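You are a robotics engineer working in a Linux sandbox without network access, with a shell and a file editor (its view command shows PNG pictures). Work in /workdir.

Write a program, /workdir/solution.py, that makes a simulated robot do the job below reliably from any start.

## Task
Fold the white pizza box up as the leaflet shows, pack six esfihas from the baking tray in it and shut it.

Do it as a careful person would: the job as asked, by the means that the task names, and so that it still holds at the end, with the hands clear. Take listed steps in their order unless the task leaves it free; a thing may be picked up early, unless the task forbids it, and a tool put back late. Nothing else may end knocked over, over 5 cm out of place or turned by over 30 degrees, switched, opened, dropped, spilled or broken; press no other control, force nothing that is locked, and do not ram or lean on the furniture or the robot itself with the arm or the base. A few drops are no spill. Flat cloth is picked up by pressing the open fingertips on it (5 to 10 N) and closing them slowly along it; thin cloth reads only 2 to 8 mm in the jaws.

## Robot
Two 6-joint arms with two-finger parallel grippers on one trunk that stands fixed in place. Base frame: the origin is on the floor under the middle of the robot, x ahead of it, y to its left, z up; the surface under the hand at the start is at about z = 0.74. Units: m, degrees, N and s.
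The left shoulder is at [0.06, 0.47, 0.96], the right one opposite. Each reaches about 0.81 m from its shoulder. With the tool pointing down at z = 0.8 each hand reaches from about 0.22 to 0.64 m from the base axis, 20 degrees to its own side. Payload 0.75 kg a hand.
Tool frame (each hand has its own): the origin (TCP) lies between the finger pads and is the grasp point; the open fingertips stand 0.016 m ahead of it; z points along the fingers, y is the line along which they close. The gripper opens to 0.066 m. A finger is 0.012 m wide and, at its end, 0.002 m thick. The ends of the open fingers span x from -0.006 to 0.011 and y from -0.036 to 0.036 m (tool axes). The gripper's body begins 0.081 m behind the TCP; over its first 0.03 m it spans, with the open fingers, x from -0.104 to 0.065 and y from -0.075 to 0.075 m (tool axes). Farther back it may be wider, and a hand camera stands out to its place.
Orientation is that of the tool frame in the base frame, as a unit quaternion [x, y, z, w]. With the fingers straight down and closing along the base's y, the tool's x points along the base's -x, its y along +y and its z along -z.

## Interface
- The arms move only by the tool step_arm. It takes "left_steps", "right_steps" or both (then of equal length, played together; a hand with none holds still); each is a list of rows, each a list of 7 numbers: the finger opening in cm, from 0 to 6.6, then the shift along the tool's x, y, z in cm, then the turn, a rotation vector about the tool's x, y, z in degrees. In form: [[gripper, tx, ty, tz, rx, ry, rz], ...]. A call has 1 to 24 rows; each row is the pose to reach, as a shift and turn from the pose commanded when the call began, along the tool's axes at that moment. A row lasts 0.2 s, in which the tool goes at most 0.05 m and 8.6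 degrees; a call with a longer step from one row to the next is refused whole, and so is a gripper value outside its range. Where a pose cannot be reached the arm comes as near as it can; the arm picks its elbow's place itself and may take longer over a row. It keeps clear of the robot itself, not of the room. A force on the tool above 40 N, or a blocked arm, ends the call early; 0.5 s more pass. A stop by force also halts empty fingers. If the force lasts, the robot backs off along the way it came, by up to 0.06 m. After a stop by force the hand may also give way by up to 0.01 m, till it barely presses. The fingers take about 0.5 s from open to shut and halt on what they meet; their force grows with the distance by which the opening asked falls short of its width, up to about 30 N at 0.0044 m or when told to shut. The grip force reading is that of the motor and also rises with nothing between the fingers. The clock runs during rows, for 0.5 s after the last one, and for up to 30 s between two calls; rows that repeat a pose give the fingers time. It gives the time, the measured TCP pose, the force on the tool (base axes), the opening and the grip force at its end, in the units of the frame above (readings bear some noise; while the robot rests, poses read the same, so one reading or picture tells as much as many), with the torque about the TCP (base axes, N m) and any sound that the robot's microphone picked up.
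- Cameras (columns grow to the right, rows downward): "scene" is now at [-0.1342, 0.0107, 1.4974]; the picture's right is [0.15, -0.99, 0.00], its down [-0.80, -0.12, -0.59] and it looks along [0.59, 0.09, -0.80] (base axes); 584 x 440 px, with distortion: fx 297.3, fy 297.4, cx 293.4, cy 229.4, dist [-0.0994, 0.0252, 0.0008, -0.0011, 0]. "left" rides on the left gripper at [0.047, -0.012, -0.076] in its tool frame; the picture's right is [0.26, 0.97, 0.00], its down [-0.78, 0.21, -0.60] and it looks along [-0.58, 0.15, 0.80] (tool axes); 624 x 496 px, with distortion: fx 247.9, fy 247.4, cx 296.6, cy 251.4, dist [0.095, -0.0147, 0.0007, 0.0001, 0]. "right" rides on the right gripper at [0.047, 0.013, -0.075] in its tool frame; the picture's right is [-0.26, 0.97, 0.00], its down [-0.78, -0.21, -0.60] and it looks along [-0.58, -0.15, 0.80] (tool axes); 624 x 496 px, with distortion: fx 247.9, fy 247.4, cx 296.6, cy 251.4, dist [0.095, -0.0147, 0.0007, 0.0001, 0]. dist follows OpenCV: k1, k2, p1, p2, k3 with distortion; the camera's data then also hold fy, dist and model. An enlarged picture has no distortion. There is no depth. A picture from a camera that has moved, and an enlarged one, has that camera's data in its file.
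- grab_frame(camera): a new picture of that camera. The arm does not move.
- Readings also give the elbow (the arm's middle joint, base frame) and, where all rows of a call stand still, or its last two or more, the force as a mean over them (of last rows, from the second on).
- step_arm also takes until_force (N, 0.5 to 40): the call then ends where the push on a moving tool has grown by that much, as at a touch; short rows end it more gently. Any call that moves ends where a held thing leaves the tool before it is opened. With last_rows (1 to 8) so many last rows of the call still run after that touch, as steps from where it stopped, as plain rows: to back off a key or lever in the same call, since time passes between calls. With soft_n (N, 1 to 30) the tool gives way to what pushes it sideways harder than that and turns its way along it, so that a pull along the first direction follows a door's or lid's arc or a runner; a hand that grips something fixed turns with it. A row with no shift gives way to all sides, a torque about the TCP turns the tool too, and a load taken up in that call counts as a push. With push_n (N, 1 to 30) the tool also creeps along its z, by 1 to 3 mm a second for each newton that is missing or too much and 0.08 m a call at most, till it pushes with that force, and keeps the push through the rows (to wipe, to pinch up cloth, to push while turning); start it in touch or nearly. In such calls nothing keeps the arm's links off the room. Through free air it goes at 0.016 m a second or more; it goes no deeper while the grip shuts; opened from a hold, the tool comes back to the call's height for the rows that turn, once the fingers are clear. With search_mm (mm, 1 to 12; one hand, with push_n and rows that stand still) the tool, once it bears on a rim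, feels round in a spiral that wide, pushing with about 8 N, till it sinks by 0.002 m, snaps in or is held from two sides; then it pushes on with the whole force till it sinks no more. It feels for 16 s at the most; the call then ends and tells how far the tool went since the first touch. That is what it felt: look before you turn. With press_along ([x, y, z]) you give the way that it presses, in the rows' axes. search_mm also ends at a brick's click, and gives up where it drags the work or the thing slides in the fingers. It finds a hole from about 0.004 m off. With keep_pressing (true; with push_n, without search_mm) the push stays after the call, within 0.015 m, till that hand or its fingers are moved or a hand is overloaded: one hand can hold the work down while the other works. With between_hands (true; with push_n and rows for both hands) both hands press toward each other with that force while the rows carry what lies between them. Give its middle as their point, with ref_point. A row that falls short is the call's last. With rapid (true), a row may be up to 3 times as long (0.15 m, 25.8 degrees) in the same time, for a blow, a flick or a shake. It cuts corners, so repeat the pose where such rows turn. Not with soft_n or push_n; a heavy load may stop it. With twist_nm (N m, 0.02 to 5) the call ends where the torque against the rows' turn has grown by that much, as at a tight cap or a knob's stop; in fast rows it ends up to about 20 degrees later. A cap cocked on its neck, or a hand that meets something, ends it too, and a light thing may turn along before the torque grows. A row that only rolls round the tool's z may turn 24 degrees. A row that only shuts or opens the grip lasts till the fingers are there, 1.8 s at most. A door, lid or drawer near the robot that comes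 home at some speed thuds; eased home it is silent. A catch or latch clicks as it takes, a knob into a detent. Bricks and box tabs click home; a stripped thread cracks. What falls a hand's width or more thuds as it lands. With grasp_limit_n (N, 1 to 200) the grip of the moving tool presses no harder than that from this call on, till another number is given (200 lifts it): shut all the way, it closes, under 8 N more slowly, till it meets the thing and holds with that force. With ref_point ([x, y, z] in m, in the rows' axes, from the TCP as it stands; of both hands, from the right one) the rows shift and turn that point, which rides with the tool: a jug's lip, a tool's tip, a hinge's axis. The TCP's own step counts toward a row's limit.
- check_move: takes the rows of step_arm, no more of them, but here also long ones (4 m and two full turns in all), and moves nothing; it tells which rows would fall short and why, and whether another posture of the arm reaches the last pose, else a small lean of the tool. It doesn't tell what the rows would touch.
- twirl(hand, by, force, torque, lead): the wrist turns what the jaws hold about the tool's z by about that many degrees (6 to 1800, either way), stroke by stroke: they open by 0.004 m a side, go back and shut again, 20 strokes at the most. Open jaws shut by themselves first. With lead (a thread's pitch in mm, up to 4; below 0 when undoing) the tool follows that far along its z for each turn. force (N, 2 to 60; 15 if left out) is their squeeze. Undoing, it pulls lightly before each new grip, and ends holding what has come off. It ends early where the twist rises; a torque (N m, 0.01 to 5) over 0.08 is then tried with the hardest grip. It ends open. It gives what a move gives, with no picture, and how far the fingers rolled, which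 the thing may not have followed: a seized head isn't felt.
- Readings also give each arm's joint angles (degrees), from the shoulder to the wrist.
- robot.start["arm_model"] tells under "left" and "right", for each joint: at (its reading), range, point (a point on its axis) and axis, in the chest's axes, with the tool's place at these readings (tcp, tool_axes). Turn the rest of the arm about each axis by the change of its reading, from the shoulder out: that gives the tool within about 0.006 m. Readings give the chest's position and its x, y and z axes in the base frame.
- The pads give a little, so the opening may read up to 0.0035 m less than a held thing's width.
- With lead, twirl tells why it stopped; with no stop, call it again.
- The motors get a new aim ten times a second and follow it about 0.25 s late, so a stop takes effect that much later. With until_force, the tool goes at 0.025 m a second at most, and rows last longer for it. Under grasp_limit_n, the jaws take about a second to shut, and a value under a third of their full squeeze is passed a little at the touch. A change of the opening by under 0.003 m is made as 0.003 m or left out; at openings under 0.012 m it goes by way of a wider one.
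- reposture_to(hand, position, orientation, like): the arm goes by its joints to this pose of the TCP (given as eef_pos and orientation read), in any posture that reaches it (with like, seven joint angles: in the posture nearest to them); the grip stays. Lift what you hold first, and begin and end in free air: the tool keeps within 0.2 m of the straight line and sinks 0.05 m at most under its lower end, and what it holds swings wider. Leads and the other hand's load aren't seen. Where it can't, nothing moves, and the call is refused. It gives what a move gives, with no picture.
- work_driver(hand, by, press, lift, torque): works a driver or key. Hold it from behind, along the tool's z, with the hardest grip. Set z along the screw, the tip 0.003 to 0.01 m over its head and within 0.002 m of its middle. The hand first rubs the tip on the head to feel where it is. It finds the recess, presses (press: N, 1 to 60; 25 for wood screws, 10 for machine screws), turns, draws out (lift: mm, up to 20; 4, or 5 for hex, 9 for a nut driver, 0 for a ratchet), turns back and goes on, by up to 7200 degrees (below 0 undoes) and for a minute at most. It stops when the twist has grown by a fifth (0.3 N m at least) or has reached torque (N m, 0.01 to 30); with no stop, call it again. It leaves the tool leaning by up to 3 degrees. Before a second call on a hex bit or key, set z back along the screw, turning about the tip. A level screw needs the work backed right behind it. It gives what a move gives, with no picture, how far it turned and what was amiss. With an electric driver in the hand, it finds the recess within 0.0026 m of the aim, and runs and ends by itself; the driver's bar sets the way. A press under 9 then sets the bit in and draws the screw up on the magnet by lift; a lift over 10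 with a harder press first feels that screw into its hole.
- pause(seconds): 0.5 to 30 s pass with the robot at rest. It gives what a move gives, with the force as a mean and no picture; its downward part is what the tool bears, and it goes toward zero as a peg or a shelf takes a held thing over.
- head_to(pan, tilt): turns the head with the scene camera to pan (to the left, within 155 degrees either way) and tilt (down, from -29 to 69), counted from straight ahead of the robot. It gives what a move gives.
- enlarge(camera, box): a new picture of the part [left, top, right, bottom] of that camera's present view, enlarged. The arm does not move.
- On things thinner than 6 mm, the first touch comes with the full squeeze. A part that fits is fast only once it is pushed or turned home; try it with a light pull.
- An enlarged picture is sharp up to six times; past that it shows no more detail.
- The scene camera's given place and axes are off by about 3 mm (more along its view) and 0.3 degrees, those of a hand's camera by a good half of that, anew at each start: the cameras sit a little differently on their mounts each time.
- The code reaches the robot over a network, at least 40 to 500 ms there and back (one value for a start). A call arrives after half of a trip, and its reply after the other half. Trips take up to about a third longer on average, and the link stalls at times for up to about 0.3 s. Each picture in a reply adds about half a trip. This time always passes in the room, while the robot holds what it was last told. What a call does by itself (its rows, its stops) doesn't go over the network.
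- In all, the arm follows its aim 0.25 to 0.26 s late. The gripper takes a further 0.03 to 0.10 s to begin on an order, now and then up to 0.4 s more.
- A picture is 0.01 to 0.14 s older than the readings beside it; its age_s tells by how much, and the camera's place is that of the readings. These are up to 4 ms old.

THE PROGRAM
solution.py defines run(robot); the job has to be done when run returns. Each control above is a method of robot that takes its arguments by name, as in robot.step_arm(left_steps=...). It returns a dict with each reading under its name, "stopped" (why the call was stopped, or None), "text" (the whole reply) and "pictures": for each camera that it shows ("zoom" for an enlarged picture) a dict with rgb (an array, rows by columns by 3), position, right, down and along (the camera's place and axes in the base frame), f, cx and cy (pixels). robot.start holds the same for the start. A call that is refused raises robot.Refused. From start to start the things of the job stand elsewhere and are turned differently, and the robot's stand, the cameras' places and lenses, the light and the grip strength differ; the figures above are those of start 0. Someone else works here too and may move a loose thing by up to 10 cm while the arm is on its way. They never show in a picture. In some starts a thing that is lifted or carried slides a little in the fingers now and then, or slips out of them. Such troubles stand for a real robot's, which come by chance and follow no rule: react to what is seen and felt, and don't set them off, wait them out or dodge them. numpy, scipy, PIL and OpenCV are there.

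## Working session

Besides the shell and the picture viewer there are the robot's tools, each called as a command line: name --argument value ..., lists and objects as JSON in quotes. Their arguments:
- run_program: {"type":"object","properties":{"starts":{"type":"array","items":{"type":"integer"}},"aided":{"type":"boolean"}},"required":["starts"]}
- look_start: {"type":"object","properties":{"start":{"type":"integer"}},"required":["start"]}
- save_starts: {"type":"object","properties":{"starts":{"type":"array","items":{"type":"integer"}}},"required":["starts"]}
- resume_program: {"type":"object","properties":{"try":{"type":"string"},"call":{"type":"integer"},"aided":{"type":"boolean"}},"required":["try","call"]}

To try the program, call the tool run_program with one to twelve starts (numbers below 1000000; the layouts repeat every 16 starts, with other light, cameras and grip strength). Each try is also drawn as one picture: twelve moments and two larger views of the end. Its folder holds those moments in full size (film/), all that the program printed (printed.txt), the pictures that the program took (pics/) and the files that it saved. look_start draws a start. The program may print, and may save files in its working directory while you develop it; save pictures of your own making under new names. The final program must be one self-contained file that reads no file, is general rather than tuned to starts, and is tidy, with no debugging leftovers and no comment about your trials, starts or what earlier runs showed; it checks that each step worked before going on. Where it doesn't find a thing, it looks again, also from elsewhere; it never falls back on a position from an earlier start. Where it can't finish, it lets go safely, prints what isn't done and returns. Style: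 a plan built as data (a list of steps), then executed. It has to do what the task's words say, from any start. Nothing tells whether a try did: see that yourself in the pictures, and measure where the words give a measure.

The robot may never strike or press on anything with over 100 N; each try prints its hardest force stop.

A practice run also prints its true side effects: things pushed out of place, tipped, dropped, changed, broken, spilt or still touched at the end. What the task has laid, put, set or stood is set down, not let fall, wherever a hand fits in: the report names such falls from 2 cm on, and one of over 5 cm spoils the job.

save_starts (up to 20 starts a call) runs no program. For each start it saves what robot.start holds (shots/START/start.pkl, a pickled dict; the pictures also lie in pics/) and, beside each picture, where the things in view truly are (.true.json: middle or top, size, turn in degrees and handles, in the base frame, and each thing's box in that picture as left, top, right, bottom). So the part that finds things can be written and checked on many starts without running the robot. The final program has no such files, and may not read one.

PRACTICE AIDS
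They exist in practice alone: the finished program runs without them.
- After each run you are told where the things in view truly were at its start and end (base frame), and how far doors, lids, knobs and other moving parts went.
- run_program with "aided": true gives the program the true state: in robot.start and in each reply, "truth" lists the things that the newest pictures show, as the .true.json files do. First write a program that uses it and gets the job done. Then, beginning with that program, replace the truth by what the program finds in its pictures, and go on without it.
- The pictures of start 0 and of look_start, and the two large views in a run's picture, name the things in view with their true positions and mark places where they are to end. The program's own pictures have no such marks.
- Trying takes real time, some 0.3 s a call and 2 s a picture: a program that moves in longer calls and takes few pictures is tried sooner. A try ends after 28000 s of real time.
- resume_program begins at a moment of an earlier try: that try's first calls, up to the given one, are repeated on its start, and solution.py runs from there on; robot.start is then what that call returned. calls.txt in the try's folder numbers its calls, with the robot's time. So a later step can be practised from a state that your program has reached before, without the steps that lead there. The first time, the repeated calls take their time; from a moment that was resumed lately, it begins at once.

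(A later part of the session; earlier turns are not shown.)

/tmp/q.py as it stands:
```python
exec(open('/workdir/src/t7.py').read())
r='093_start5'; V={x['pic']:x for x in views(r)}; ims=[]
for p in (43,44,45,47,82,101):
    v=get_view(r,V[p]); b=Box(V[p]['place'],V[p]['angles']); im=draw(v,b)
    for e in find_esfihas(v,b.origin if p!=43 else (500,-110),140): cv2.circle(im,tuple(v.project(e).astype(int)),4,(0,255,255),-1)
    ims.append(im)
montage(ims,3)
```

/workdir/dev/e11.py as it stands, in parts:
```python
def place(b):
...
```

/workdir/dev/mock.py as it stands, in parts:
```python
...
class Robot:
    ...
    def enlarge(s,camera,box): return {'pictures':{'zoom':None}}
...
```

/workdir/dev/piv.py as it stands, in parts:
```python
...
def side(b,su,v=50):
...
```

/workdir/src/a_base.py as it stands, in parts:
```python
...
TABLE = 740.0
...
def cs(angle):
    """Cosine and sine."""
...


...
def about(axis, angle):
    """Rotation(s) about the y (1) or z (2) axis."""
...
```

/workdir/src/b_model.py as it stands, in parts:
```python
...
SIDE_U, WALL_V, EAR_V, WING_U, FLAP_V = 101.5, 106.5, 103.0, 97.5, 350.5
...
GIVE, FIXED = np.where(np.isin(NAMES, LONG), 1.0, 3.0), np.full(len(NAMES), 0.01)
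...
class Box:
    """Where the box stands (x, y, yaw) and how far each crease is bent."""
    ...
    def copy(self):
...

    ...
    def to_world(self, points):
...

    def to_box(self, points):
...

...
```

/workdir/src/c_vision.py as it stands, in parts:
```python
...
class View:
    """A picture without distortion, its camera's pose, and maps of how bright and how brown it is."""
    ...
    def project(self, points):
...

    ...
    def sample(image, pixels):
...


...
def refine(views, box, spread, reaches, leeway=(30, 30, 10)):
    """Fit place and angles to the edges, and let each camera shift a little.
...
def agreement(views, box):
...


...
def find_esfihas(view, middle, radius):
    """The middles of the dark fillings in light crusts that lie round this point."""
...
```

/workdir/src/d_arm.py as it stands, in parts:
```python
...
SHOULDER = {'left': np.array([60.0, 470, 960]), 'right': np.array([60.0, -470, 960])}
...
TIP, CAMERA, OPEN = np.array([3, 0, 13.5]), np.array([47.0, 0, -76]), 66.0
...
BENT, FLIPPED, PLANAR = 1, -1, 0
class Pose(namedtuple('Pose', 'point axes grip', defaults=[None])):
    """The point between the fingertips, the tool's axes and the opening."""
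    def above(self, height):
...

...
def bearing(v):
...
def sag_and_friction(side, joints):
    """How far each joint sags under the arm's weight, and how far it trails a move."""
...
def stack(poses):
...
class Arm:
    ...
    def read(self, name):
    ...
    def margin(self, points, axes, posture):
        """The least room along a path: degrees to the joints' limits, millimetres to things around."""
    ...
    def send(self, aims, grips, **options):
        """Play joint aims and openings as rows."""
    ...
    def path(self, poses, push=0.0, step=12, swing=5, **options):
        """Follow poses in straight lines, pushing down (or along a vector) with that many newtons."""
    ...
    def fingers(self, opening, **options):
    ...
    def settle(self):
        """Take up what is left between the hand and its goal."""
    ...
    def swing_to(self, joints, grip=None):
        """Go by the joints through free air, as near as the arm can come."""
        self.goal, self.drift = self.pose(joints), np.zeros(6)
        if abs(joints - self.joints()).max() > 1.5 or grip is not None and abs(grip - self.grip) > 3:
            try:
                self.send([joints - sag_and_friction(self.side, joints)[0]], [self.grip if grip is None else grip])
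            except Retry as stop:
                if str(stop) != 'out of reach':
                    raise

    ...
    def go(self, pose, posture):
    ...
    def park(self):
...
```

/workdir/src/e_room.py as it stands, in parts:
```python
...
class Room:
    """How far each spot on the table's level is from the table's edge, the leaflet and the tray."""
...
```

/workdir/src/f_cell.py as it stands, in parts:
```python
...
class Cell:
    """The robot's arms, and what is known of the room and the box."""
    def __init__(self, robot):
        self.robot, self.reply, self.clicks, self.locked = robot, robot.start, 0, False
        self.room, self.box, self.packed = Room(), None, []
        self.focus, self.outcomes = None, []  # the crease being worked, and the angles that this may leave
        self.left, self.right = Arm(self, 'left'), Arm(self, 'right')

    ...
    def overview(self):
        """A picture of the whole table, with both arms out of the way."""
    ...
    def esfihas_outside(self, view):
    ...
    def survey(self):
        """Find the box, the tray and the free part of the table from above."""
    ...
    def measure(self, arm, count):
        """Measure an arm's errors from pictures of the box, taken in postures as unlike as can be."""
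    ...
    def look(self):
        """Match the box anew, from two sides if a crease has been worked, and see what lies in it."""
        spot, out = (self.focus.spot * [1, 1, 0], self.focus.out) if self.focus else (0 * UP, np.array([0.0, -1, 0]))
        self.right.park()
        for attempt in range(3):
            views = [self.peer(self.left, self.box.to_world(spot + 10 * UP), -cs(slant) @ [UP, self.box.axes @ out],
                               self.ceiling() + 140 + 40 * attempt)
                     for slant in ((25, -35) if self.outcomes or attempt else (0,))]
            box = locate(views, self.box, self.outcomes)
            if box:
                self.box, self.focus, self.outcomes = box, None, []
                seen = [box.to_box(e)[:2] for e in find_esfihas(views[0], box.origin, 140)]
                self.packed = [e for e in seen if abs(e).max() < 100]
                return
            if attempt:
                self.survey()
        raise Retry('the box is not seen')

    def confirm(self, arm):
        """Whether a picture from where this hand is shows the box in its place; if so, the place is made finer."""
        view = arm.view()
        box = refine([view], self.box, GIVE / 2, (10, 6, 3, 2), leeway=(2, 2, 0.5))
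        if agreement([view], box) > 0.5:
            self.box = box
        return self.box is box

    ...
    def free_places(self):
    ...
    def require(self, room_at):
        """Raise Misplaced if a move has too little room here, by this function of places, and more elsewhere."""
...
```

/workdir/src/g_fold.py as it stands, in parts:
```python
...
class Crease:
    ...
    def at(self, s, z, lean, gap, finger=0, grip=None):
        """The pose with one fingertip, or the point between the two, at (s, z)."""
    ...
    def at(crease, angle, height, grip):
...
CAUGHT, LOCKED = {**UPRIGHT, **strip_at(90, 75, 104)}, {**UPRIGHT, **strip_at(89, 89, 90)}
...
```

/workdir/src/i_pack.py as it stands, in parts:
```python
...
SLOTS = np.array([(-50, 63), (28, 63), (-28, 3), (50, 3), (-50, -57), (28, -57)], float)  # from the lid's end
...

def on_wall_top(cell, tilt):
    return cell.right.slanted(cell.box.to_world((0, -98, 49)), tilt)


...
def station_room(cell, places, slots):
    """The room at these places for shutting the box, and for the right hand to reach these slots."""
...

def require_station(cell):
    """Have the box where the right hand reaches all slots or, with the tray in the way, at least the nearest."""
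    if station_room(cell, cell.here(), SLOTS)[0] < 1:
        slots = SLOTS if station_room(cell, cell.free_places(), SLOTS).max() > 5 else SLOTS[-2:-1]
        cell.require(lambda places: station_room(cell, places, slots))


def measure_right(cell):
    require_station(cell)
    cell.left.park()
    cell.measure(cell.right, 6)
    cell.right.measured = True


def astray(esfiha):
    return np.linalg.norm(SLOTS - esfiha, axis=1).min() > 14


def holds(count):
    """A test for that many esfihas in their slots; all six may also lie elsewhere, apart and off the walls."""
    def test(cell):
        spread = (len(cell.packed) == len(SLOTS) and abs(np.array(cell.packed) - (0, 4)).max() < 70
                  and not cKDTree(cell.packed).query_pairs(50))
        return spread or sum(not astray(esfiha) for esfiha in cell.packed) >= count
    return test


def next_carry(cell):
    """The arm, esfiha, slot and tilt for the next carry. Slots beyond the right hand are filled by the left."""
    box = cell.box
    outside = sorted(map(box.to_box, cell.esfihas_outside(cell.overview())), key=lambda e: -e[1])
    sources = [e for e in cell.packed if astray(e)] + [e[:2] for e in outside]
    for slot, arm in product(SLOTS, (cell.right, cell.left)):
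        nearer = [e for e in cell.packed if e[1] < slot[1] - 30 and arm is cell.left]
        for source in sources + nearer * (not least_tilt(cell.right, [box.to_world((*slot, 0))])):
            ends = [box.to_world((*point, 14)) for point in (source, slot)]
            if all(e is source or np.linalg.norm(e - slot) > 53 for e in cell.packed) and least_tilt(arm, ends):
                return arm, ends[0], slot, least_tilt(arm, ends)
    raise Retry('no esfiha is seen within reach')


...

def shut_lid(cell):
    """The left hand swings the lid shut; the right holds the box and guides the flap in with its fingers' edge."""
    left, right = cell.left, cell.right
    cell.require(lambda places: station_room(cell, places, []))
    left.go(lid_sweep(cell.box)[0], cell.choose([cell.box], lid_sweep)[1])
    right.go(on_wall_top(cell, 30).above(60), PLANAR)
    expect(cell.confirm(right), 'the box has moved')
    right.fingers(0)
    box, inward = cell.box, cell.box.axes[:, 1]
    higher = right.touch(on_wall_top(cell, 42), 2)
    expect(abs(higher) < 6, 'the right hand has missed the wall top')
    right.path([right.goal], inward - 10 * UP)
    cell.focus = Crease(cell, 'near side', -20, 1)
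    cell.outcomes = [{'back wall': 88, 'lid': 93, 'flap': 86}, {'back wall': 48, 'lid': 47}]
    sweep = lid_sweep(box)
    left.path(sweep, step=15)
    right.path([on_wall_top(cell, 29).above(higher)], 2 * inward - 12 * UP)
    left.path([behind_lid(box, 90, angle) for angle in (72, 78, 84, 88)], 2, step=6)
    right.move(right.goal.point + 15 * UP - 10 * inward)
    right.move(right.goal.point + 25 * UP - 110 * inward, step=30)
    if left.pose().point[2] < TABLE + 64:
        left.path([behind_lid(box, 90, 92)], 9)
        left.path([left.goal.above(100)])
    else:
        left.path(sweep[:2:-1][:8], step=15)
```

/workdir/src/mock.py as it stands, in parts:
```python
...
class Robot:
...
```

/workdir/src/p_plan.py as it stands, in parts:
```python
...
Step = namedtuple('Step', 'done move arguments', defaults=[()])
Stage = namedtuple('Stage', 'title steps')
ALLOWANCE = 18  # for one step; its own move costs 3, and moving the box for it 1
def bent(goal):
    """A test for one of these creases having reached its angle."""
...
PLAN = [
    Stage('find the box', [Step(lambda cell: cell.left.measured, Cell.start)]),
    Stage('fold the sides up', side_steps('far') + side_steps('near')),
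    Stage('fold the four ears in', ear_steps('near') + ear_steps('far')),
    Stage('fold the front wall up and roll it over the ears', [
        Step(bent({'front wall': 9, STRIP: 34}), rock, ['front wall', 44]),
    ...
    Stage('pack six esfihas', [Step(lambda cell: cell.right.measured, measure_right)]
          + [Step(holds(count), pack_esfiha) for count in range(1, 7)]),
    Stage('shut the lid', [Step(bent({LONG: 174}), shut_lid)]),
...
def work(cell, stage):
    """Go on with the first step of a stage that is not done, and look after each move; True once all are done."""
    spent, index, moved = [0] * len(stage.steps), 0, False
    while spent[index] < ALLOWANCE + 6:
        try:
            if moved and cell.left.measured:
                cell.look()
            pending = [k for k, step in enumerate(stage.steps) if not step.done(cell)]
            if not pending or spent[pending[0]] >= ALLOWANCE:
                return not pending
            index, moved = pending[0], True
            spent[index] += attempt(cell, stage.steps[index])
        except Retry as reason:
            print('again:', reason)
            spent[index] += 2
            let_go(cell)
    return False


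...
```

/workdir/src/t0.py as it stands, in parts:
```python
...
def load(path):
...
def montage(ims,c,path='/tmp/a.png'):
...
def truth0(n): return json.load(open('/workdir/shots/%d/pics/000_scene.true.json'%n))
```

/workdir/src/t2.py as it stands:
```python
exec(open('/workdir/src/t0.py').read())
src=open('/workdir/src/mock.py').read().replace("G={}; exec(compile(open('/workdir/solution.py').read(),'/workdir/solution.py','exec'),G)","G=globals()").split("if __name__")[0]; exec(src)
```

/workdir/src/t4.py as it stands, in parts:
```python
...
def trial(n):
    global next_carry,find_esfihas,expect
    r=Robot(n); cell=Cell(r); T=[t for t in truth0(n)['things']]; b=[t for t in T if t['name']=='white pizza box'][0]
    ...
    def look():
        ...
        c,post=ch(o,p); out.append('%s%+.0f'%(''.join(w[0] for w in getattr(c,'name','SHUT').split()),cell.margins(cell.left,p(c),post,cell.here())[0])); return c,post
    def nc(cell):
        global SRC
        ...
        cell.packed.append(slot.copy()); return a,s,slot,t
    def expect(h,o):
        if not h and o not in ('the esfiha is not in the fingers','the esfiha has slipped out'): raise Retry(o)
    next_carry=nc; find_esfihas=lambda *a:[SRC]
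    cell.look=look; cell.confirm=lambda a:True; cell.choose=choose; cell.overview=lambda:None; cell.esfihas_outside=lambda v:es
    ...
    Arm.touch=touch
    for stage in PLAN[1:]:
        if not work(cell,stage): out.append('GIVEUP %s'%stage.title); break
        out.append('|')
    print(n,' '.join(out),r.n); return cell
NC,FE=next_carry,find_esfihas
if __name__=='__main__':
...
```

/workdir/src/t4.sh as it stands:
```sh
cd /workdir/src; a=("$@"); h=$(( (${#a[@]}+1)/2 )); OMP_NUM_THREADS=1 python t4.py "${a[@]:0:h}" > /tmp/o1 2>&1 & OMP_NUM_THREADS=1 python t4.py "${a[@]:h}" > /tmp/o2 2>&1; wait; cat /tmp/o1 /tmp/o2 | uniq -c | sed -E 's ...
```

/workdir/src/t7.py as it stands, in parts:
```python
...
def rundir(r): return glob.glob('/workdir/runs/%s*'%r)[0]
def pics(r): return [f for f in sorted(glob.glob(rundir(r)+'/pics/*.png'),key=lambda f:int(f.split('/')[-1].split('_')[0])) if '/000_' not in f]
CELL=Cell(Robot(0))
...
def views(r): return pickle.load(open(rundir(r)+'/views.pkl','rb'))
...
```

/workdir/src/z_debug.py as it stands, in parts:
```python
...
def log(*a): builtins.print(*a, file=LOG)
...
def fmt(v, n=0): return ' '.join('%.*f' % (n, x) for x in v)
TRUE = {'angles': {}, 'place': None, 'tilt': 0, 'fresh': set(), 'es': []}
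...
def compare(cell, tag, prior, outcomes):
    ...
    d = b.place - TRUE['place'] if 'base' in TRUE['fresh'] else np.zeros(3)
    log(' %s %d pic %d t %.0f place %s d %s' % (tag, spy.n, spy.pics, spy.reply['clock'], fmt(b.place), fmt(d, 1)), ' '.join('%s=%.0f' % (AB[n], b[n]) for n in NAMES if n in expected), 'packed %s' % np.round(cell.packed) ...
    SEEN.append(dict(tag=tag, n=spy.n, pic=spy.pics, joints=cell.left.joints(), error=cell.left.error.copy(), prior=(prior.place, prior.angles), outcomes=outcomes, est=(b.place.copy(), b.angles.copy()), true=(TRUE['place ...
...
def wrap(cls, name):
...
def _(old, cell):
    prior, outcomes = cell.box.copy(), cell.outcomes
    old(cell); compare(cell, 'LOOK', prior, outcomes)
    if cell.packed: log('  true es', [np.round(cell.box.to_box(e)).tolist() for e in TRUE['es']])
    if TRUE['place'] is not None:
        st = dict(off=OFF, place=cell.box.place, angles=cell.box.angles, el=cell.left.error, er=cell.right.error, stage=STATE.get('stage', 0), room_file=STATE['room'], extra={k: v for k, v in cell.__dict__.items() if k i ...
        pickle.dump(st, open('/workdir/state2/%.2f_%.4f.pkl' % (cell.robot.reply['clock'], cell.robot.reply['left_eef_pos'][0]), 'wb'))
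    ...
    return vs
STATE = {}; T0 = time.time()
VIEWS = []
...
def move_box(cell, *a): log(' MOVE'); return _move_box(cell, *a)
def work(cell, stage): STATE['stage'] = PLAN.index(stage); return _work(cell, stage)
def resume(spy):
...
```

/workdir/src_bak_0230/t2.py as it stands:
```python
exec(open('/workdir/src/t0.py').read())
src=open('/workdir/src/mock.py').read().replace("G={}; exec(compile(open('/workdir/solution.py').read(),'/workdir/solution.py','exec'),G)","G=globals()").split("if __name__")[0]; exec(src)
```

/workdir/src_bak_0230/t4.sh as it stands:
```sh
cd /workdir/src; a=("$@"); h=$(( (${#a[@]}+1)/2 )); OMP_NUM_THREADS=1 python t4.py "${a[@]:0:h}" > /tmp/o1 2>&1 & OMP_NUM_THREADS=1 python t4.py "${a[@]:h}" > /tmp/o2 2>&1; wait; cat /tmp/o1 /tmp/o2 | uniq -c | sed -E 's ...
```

View /tmp/a.png

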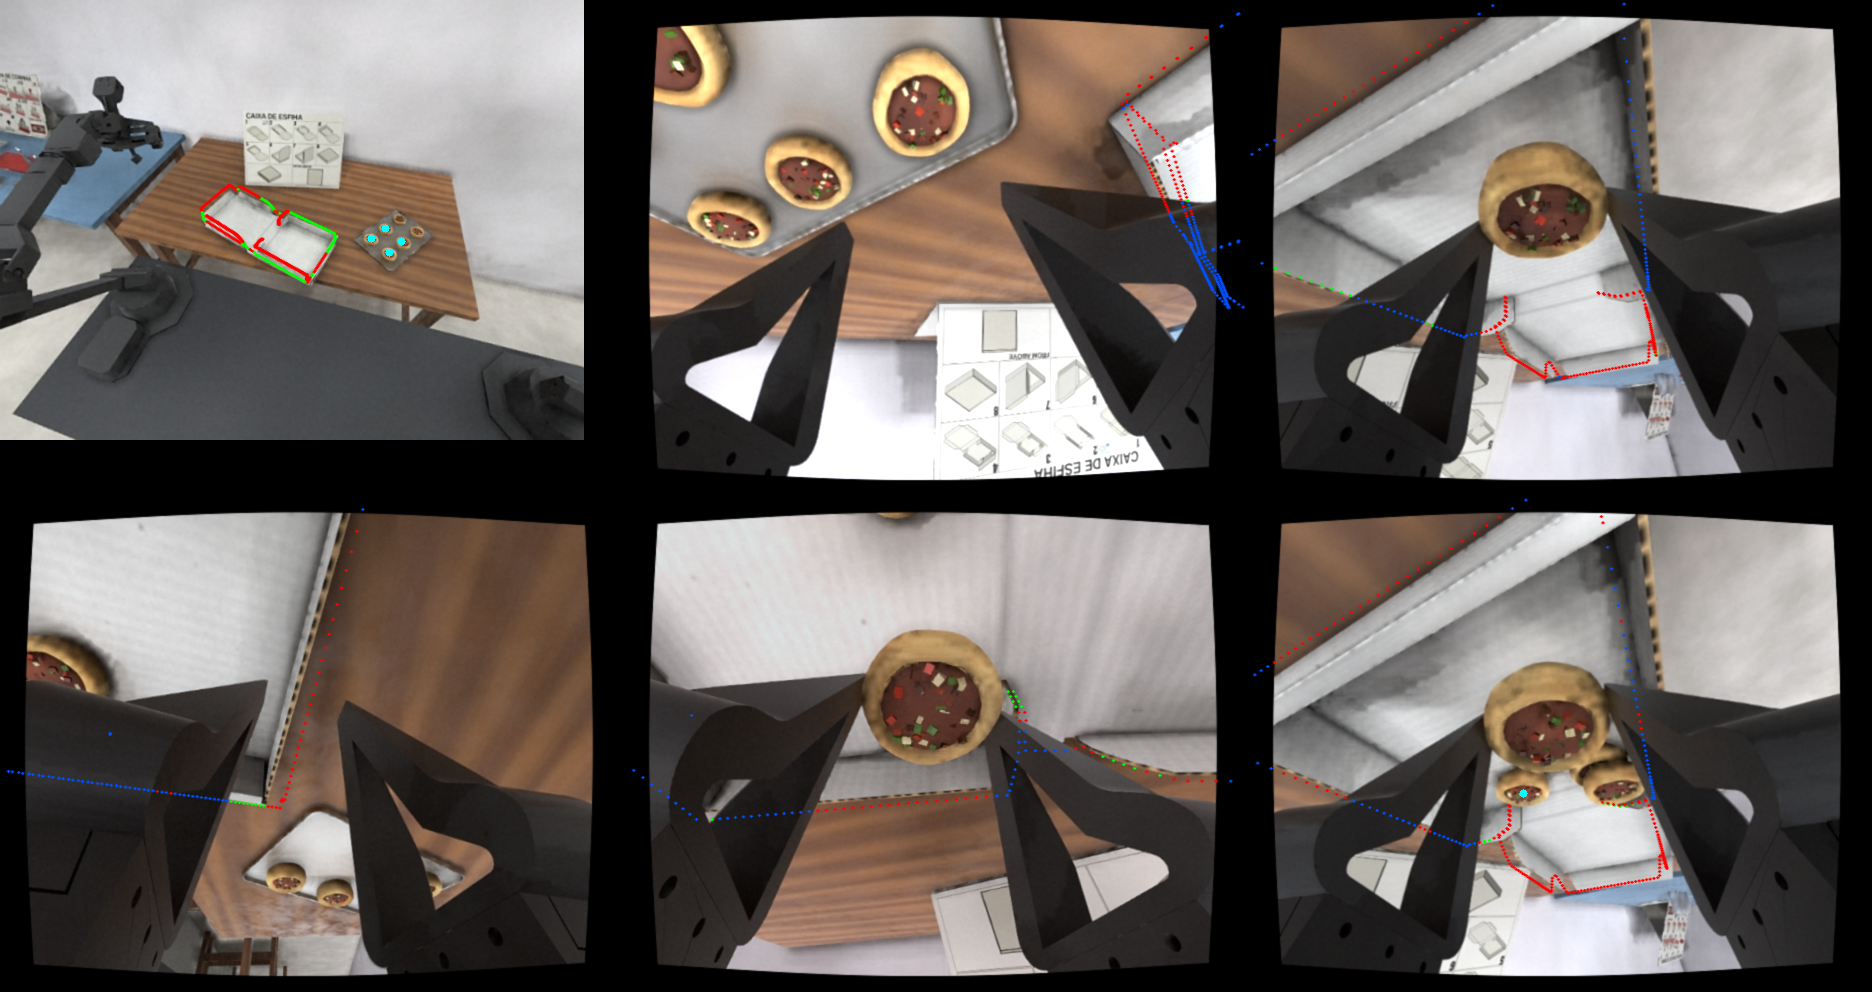

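```bash
cd /workdir/src; ls ../runs/093_start5/pics | grep png | head -5; ls ../runs/093_start5/pics | grep -c png;  ls ../runs/085_start5/pics | grep png | head -5; sed -i "s#if '/000_' not in f\]#if '/000_' not in f][(1 if open(rundir(r)+'/log.txt').read(7)=='RESUMED' else 0):]#" t7.py; sed -i 's/(43,44,45,47,82,101)/(43,44,45,47,82,101)/' /tmp/q.py; python /tmp/q.py
```

```text
1001_scene.png
1004_left.png
1011_left.png
1021_left.png
1024_scene.png
107
000_left.png
000_right.png
000_scene.png
005_scene.png
008_left.png
```

View /tmp/a.png

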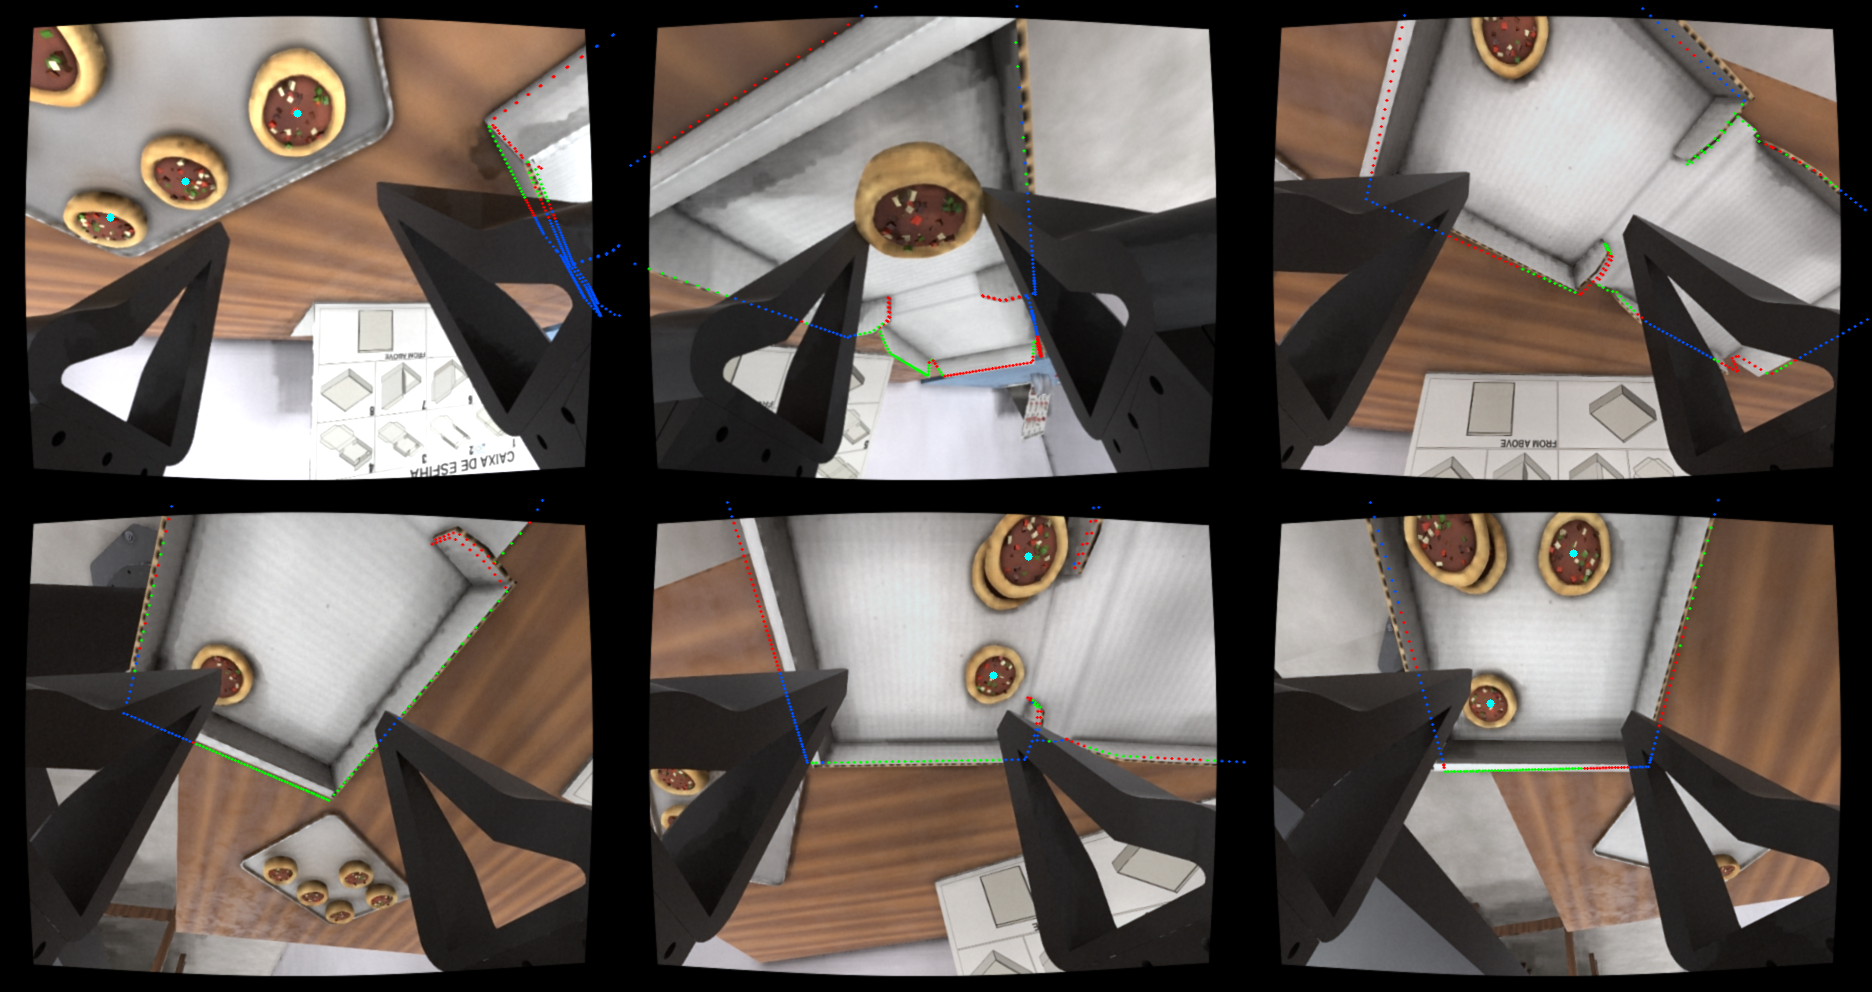

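```bash
cd /workdir/src; cat > /tmp/q.py <<'EOF'
exec(open('/workdir/src/t4.py').read().split("if __name__")[0])
ims=[]
for n in (1,7,11,4):
    r=Robot(n); cell=Cell(r); T=truth0(n)['things']; b=[t for t in T if t['name']=='white pizza box'][0]
    view=View(pickle.load(open('/workdir/over/%d.pkl'%n,'rb'))); cell.box=Box((b['centre'][0]*1000,b['centre'][1]*1000,b['yaw']))
    es=cell.esfihas_outside(view); cell.room.survey(view,cell.box,es)
    g=np.stack(np.meshgrid(np.arange(100,800,1.5),np.arange(-350,650,1.5),[TABLE],indexing='ij'),-1)[:,:,0]
    im=np.clip(view.sample(view.rgb,view.project(g))*200,0,255).astype(np.uint8)
    for f,c in ((cell.room.tray,(255,0,0)),(cell.room.leaflet,(0,255,0)),(cell.room.edge,(0,0,255))): im[abs(Room.at(f,g))<6]=c
    for s,c in (('left',(255,255,0)),('right',(0,255,255))):
        for R in (590,672): im[abs(np.linalg.norm((g-SHOULDER[s])[...,:2],axis=-1)-R)<1]=c
    ims.append(im[::-1,::-1].copy())
montage(ims,2)
EOF
python /tmp/q.py
```

```text
(no output)
```

View /tmp/a.png

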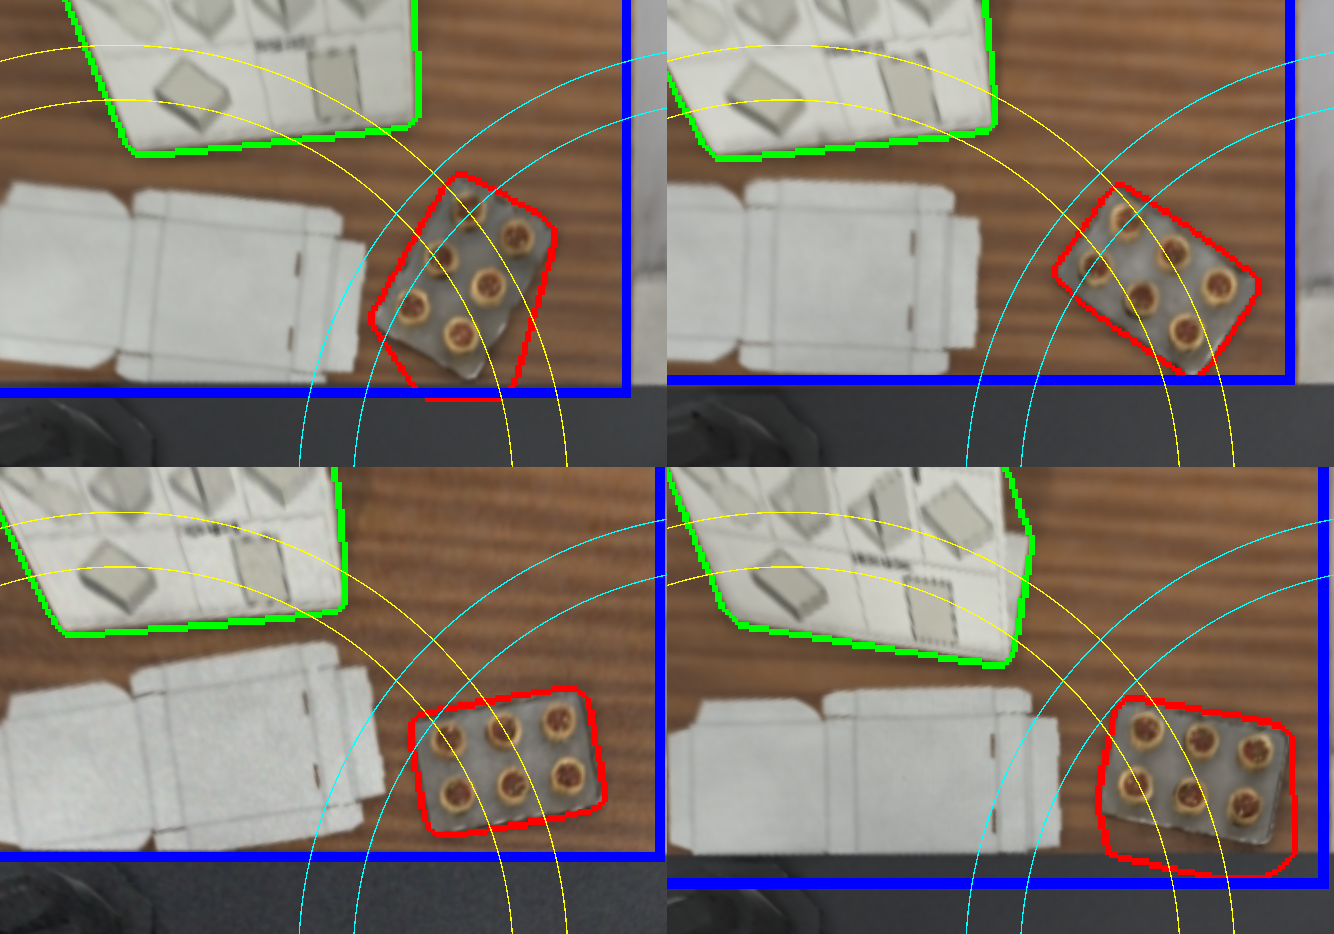

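```bash
cd /workdir/src; python - <<'EOF'
s=open('i_pack.py').read()
a=s.index('SLOTS = '); b=s.index('def on_wall_top')
s=s[:a]+'''SLOTS = np.array([(32, 63), (-44, 63), (44, 3), (-32, 3), (32, -57), (-44, -57)], float)  # from the lid's end
STEEPEST = 28  # the tilt beyond which the hand's camera would meet a wall
CARRYING = {'right': PLANAR, 'left': BENT}

Carry = namedtuple('Carry', 'arm source target tilt')


def outside_by(box, points):
    """How far points lie outside the box's walls."""
    return (abs(box.to_box(points)[..., :2]) - (SIDE_U, EAR_V)).max(-1)


def round_esfiha(arm, point, tilt, height, grip=None):
    """The pose with the pads over an esfiha at this point, and the fingertips that high above the table."""
    box, point = arm.cell.box, np.r_[point[:2], TABLE + height + 4 * cs(tilt)[1]]
    azimuth = bearing(point - arm.error[6:9] - SHOULDER[arm.side])
    if arm.side == 'left':
        # In the box there is room for the fingers only beside the rows.
        azimuth += (box.place[2] - 80 - azimuth) * np.interp(outside_by(box, point), (0, 60), (1, 0))
    axes = about(2, azimuth) @ about(1, 180 - tilt)
    return Pose(point + 8 * axes[:, 2] * [1, 1, 0], axes, grip)


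def carrying(arm, source, target, tilt):
    """Poses between two points, low over the tray and the base and higher over the walls."""
    points = np.linspace(source, target, int(np.linalg.norm(target - source) / 20) + 2)
    heights = np.interp(abs(outside_by(arm.cell.box, points)), (50, 80), (60, 36))
    return [round_esfiha(arm, point, tilt, height) for point, height in zip(points, heights)]


def plan_carry(arm, source, target):
    """The carry between these points with the least tilt of the hand, if the arm reaches both."""
    for tilt in range(4, STEEPEST + 1, 4):
        poses = ([round_esfiha(arm, source, tilt, height) for height in (75, 0)] + carrying(arm, source, target, tilt)
                 + [round_esfiha(arm, target, tilt, 0)])
        if arm.margin(*stack(poses), CARRYING[arm.side]) > (0 if tilt == STEEPEST else 4):
            return Carry(arm, source, target, tilt)


'''+s[b:]
a=s.index('def require_station'); b=s.index('def shut_lid')
s=s[:a]+'''def require_station(cell):
    """Have the box where it can be shut, and where the right hand reaches as many slots as the tray allows."""
    places = cell.free_places()
    first = next((k for k in (0, 2, 4, 5) if station_room(cell, places, SLOTS[k:]).max() > 3), len(SLOTS))
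    cell.require(lambda places: station_room(cell, places, SLOTS[first:]))


def measure_right(cell):
    require_station(cell)
    cell.left.park()
    cell.measure(cell.right, 6)
    cell.right.measured = True


def slot_of(esfiha):
    """The number of the slot in which an esfiha lies, clear of the others; -1 if there is none."""
    distances = np.linalg.norm(SLOTS - esfiha, axis=1)
    return distances.argmin() if distances.min() < 16 and np.sort(distances)[1] > 50 else -1


def holds(count):
    """A test for that many esfihas in their slots; all six may also lie elsewhere, apart and off the walls."""
    def test(cell):
        spread = (len(cell.packed) == len(SLOTS) and abs(np.array(cell.packed) - (0, 4)).max() < 70
                  and not cKDTree(cell.packed).query_pairs(46))
        return spread or sum(slot_of(esfiha) >= 0 for esfiha in cell.packed) >= count
    return test


def carries(cell):
    """The carries that would help, best first.

    The slots are filled from the lid's end. For one beyond its reach, the right hand passes an
    esfiha to the left by way of a nearer slot or of a free spot on the tray.
    """
    def world(point):
        return cell.box.to_world((*point, 14))

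    def can(arm, point):
        return plan_carry(arm, point, point)

    for number, slot in enumerate(SLOTS):
        blocking = [e for e in cell.packed if np.linalg.norm(e - slot) <= 50]
        astray = [e for e in blocking or cell.packed if slot_of(e) < 0]
        if len(blocking) > len(astray) or len(blocking) > 1:
            continue
        passed = [e for e in cell.packed if slot_of(e) > number and not can(cell.right, world(slot))]
        sources = list(map(world, astray + passed)) + sorted(cell.outside, key=lambda e: -e[1])
        for arm, source in product((cell.right, cell.left), sources[:1] if blocking else sources):
            yield plan_carry(arm, source, world(slot))
    for spot, source in product(cell.vacated, cell.outside):
        if can(cell.left, spot) and min(np.linalg.norm(e - spot) for e in cell.outside) > 65:
            yield plan_carry(cell.right, source, spot)


def come_down(arm, pose, depth):
    """Lower the fingers, or what they hold, lightly on the surface under this pose."""
    arm.path([pose.above(25)])
    arm.settle()
    arm.path([pose.above(10)], step=5)
    expect(arm.pose().point[2] < pose.point[2] + 15, 'something is in the way')
    arm.path([pose.above(-depth)], step=4)


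def pick_up(arm, source, tilt):
    """Close the fingers gently round an esfiha; returns where it lies and how high the fingertips are."""
    arm.go(round_esfiha(arm, source, tilt, 75, OPEN), CARRYING[arm.side])
    seen = [e for e in find_esfihas(arm.view(), source, 70) if np.linalg.norm(e - source) < 25]
    expect(seen, 'the esfiha has moved')
    pose = round_esfiha(arm, seen[0], tilt, 4)
    come_down(arm, pose, 3)
    arm.path([pose.above(arm.pose().point[2] - pose.point[2])])
    arm.fingers(0, grasp_limit_n=3.5)
    expect(42 < arm.width < 58, 'the esfiha is not in the fingers')
    return seen[0], 4 + arm.pose().point[2] - pose.point[2]


def set_down(arm, point, tilt, height):
    come_down(arm, round_esfiha(arm, point, tilt, height), 3)
    arm.fingers(arm.width + 9)
    arm.path([arm.goal.above(70)])


def pack_esfiha(cell):
    """Carry one esfiha and set it down; if something is amiss on the way, put it back."""
    carry = next(filter(None, carries(cell)), None)
    if not carry:
        require_station(cell)
    expect(carry, 'no esfiha is seen within reach')
    arm, source, target, tilt = carry
    source, height = pick_up(arm, source, tilt)
    slot, boxed = cell.box.to_box(target), outside_by(cell.box, target) < 0
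    try:
        arm.path(carrying(arm, source, target, tilt), step=25)
        expect(arm.width > 35, 'the esfiha has slipped out')
        expect(not boxed or cell.confirm(arm), 'the box has moved')
        set_down(arm, cell.box.to_world(slot) if boxed else target, tilt, height)
    except Retry:
        if arm.width > 35:
            arm.path([pose.above(20) for pose in carrying(arm, arm.pose().point, source, tilt)], step=25)
            set_down(arm, source, tilt, height)
        raise
    if cell.room.at(cell.room.tray, source) < -20:
        cell.vacated.append(source)


'''+s[b:]
open('i_pack.py','w').write(s)

s=open('f_cell.py').read()
s=s.replace('''        self.room, self.box, self.packed = Room(), None, []
''','''        self.room, self.box = Room(), None
        self.packed, self.outside, self.vacated = [], [], []  # esfihas in the box and elsewhere, spots on the tray
''')
s=s.replace('''        """Match the box anew, from two sides if a crease has been worked, and see what lies in it."""''','''        """Match the box anew, from two sides if a crease has been worked."""''')
s=s.replace('''                seen = [box.to_box(e)[:2] for e in find_esfihas(views[0], box.origin, 140)]
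                self.packed = [e for e in seen if abs(e).max() < 100]
''','')
s=s.replace('''    def confirm(self, arm):''','''    def take_stock(self):
        """Match the box anew, and see from above which esfihas lie in it and which do not."""
        self.look()
        view = self.overview()
        self.outside = self.esfihas_outside(view)
        corners = view.project(self.box.to_world(list(product((-140, 140), (-140, 240), (0, 45)))))
        part = np.clip([corners.min(0), corners.max(0)], 0, view.light.shape[::-1]).astype(int)
        close = View(self.robot.enlarge(camera='scene', box=part.ravel().tolist())['pictures']['zoom'])
        box = refine([close], self.box, FIXED, (12, 8, 5, 3))
        expect(agreement([close], box) > 0.35, 'the box is not seen')
        seen = [box.to_box(e)[:2] for e in find_esfihas(close, box.origin, 140)]
        self.packed = [e for e in seen if abs(e).max() < 100]

    def confirm(self, arm):''')
open('f_cell.py','w').write(s)

s=open('p_plan.py').read()
s=s.replace("Stage = namedtuple('Stage', 'title steps')","Stage = namedtuple('Stage', 'title steps look', defaults=[Cell.look])")
s=s.replace("for count in range(1, 7)]),","for count in range(1, 7)], Cell.take_stock),")
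s=s.replace("                cell.look()\n","                stage.look(cell)\n")
open('p_plan.py','w').write(s)

s=open('d_arm.py').read()
s=s.replace('''                self.send([joints - sag_and_friction(self.side, joints)[0]], [self.grip if grip is None else grip])
''','''                self.send([joints - sag_and_friction(self.side, joints)[0]], [self.grip if grip is None else grip],
                          grasp_limit_n=200)
''')
open('d_arm.py','w').write(s)

s=open('z_debug.py').read()
s=s.replace('''    old(cell); compare(cell, 'LOOK', prior, outcomes)
    if cell.packed: log('  true es', [np.round(cell.box.to_box(e)).tolist() for e in TRUE['es']])
''','''    old(cell); compare(cell, 'LOOK', prior, outcomes); save(cell)
@wrap(Cell, 'take_stock')
def _(old, cell):
    old(cell); pickle.dump((cell.robot.pic, cell.box.place, cell.box.angles), open('zoom%d.pkl' % cell.robot.n, 'wb')); save(cell)
    log(' STOCK', cell.robot.n, np.round(cell.packed).astype(int).tolist(), len(cell.outside), 'true', [np.round(cell.box.to_box(e)).astype(int).tolist() for e in TRUE['es'] if outside_by(cell.box, e) < 20])
def save(cell):
''')
s=s.replace("'packed %s' % np.round(cell.packed).tolist() if cell.packed and tag == 'LOOK' else '', ","")
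s=s.replace("('packed', 'clicks', 'locked')","('packed', 'outside', 'vacated', 'clicks', 'locked')")
s=s.replace("STATE = {}; T0","PLAN = [st._replace(look=getattr(Cell, st.look.__name__)) for st in PLAN]\nSTATE = {}; T0")
s=s.replace("def work(cell, stage): STATE","_pick_up = pick_up\ndef pick_up(arm, source, tilt): log(' PICK', arm.side, fmt(arm.cell.box.to_box(source)), tilt); return _pick_up(arm, source, tilt)\ndef work(cell, stage): STATE")
open('z_debug.py','w').write(s)

s=open('t4.py').read()
a=s.index("    def nc(cell):"); b=s.index("    def expect(h,o)")
s=s[:a]+'''    def pu(a,s,t):
        out.append('%s%d'%(a.side[0].upper(),t)); k=[i for i,e in enumerate(es) if np.linalg.norm(e-s)<5]
        a.go(round_esfiha(a,s,t,75,OPEN),CARRYING[a.side]); a.path([round_esfiha(a,s,t,4,50)])
        if k: del es[k[0]]
        else: out[-1]+='*'; cell.packed=[e for e in cell.packed if np.linalg.norm(e-cell.box.to_box(s)[:2])>5]
        return s,6
    def sd(a,p,t,h):
        SD(a,p,t,h)
        if outside_by(cell.box,p)<0: cell.packed.append(cell.box.to_box(p)[:2])
        else: es.append(p); out[-1]+='T'
'''+s[b:]
s=s.replace("global next_carry,find_esfihas,expect","global pick_up,set_down,expect").replace("next_carry=nc; find_esfihas=lambda *a:[SRC]","pick_up=pu; set_down=sd; cell.outside=es").replace("NC,FE=next_carry,find_esfihas","SD,FE=set_down,find_esfihas")
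s=s.replace("    for stage in PLAN[1:]:\n","    if os.environ.get('PACK'): cell.box=cell.box.bent({**LOCKED,'near back ear':85,'far back ear':85,'back wall':10,'near wing':89,'far wing':89,'flap':58})\n    for stage in PLAN[6 if os.environ.get('PACK') else 1:]:\n        stage=stage._replace(look=lambda c:look())\n")
open('t4.py','w').write(s)
EOF
./mk.sh z_debug.py; time PACK=1 bash t4.sh 0 1 2 3 4 5 6 7 8 9 10 11 12 13 14 15
```

```text
  1 0 ->(350,20,-15) views 101 R24 R20 R8 R4 R4 R4 | S+19 | 92
  1 1 ->(340,220,-10) views 19 L4 L8 L4 L28 L24 R4T L4 | S+15 | 104
  1 2 ->(350,80,-15) views 74 L28 R24 L4* R24 R20 R4 R4 | S+17 | 103
  1 3 ->(340,40,-5) views 96 R28 R20 R12 R4 R4 R4 | S+20 | 92
  1 4 ->(360,140,-10) views 56 L8 L24 L28 R24 L4* R24 R16 | S+18 | 103
  1 5 ->(380,60,-20) views 91 R24 L4* R24 L4* R24 R20 R4 R4 | S+8 | 114
  1 6 ->(350,20,-20) views 105 R24 R20 R8 R4 R4 R4 | S+14 | 92
  1 7 ->(330,200,0) views 35 L4 L28 L12 L28 R28 L4* R28 | S+16 | 103
  1 8 ->(360,140,-10) views 56 L28 L28 R24 L4* R24 L4* R24 R16 | S+18 | 114
  1 9 ->(340,40,-5) views 96 R28 R20 R12 R24 R4 R4 | S+20 | 92
  1 10 ->(330,40,-5) views 95 R28 R20 R12 R4 R4 R4 | S+18 | 92
  1 11 ->(340,160,-5) views 46 L8 L4 L28 L24 R28 R20 | S+20 | 92
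  1 12 ->(350,80,-20) views 75 R24 L4* R24 L4* R24 R20 R4 R4 | S+12 | 114
  1 13 ->(360,80,-15) views 78 L28 R28 L4* R28 R20 R8 R4 | S+16 | 103
  1 14 ->(360,140,-10) views 56 L28 L20 L12 R24 L4* R24 R16 | S+18 | 103
  1 15 ->(340,40,-5) views 96 R28 R20 R12 R4 R4 R4 | S+20 | 92
real	0m49.900s
user	1m20.565s
sys	0m10.683s
```

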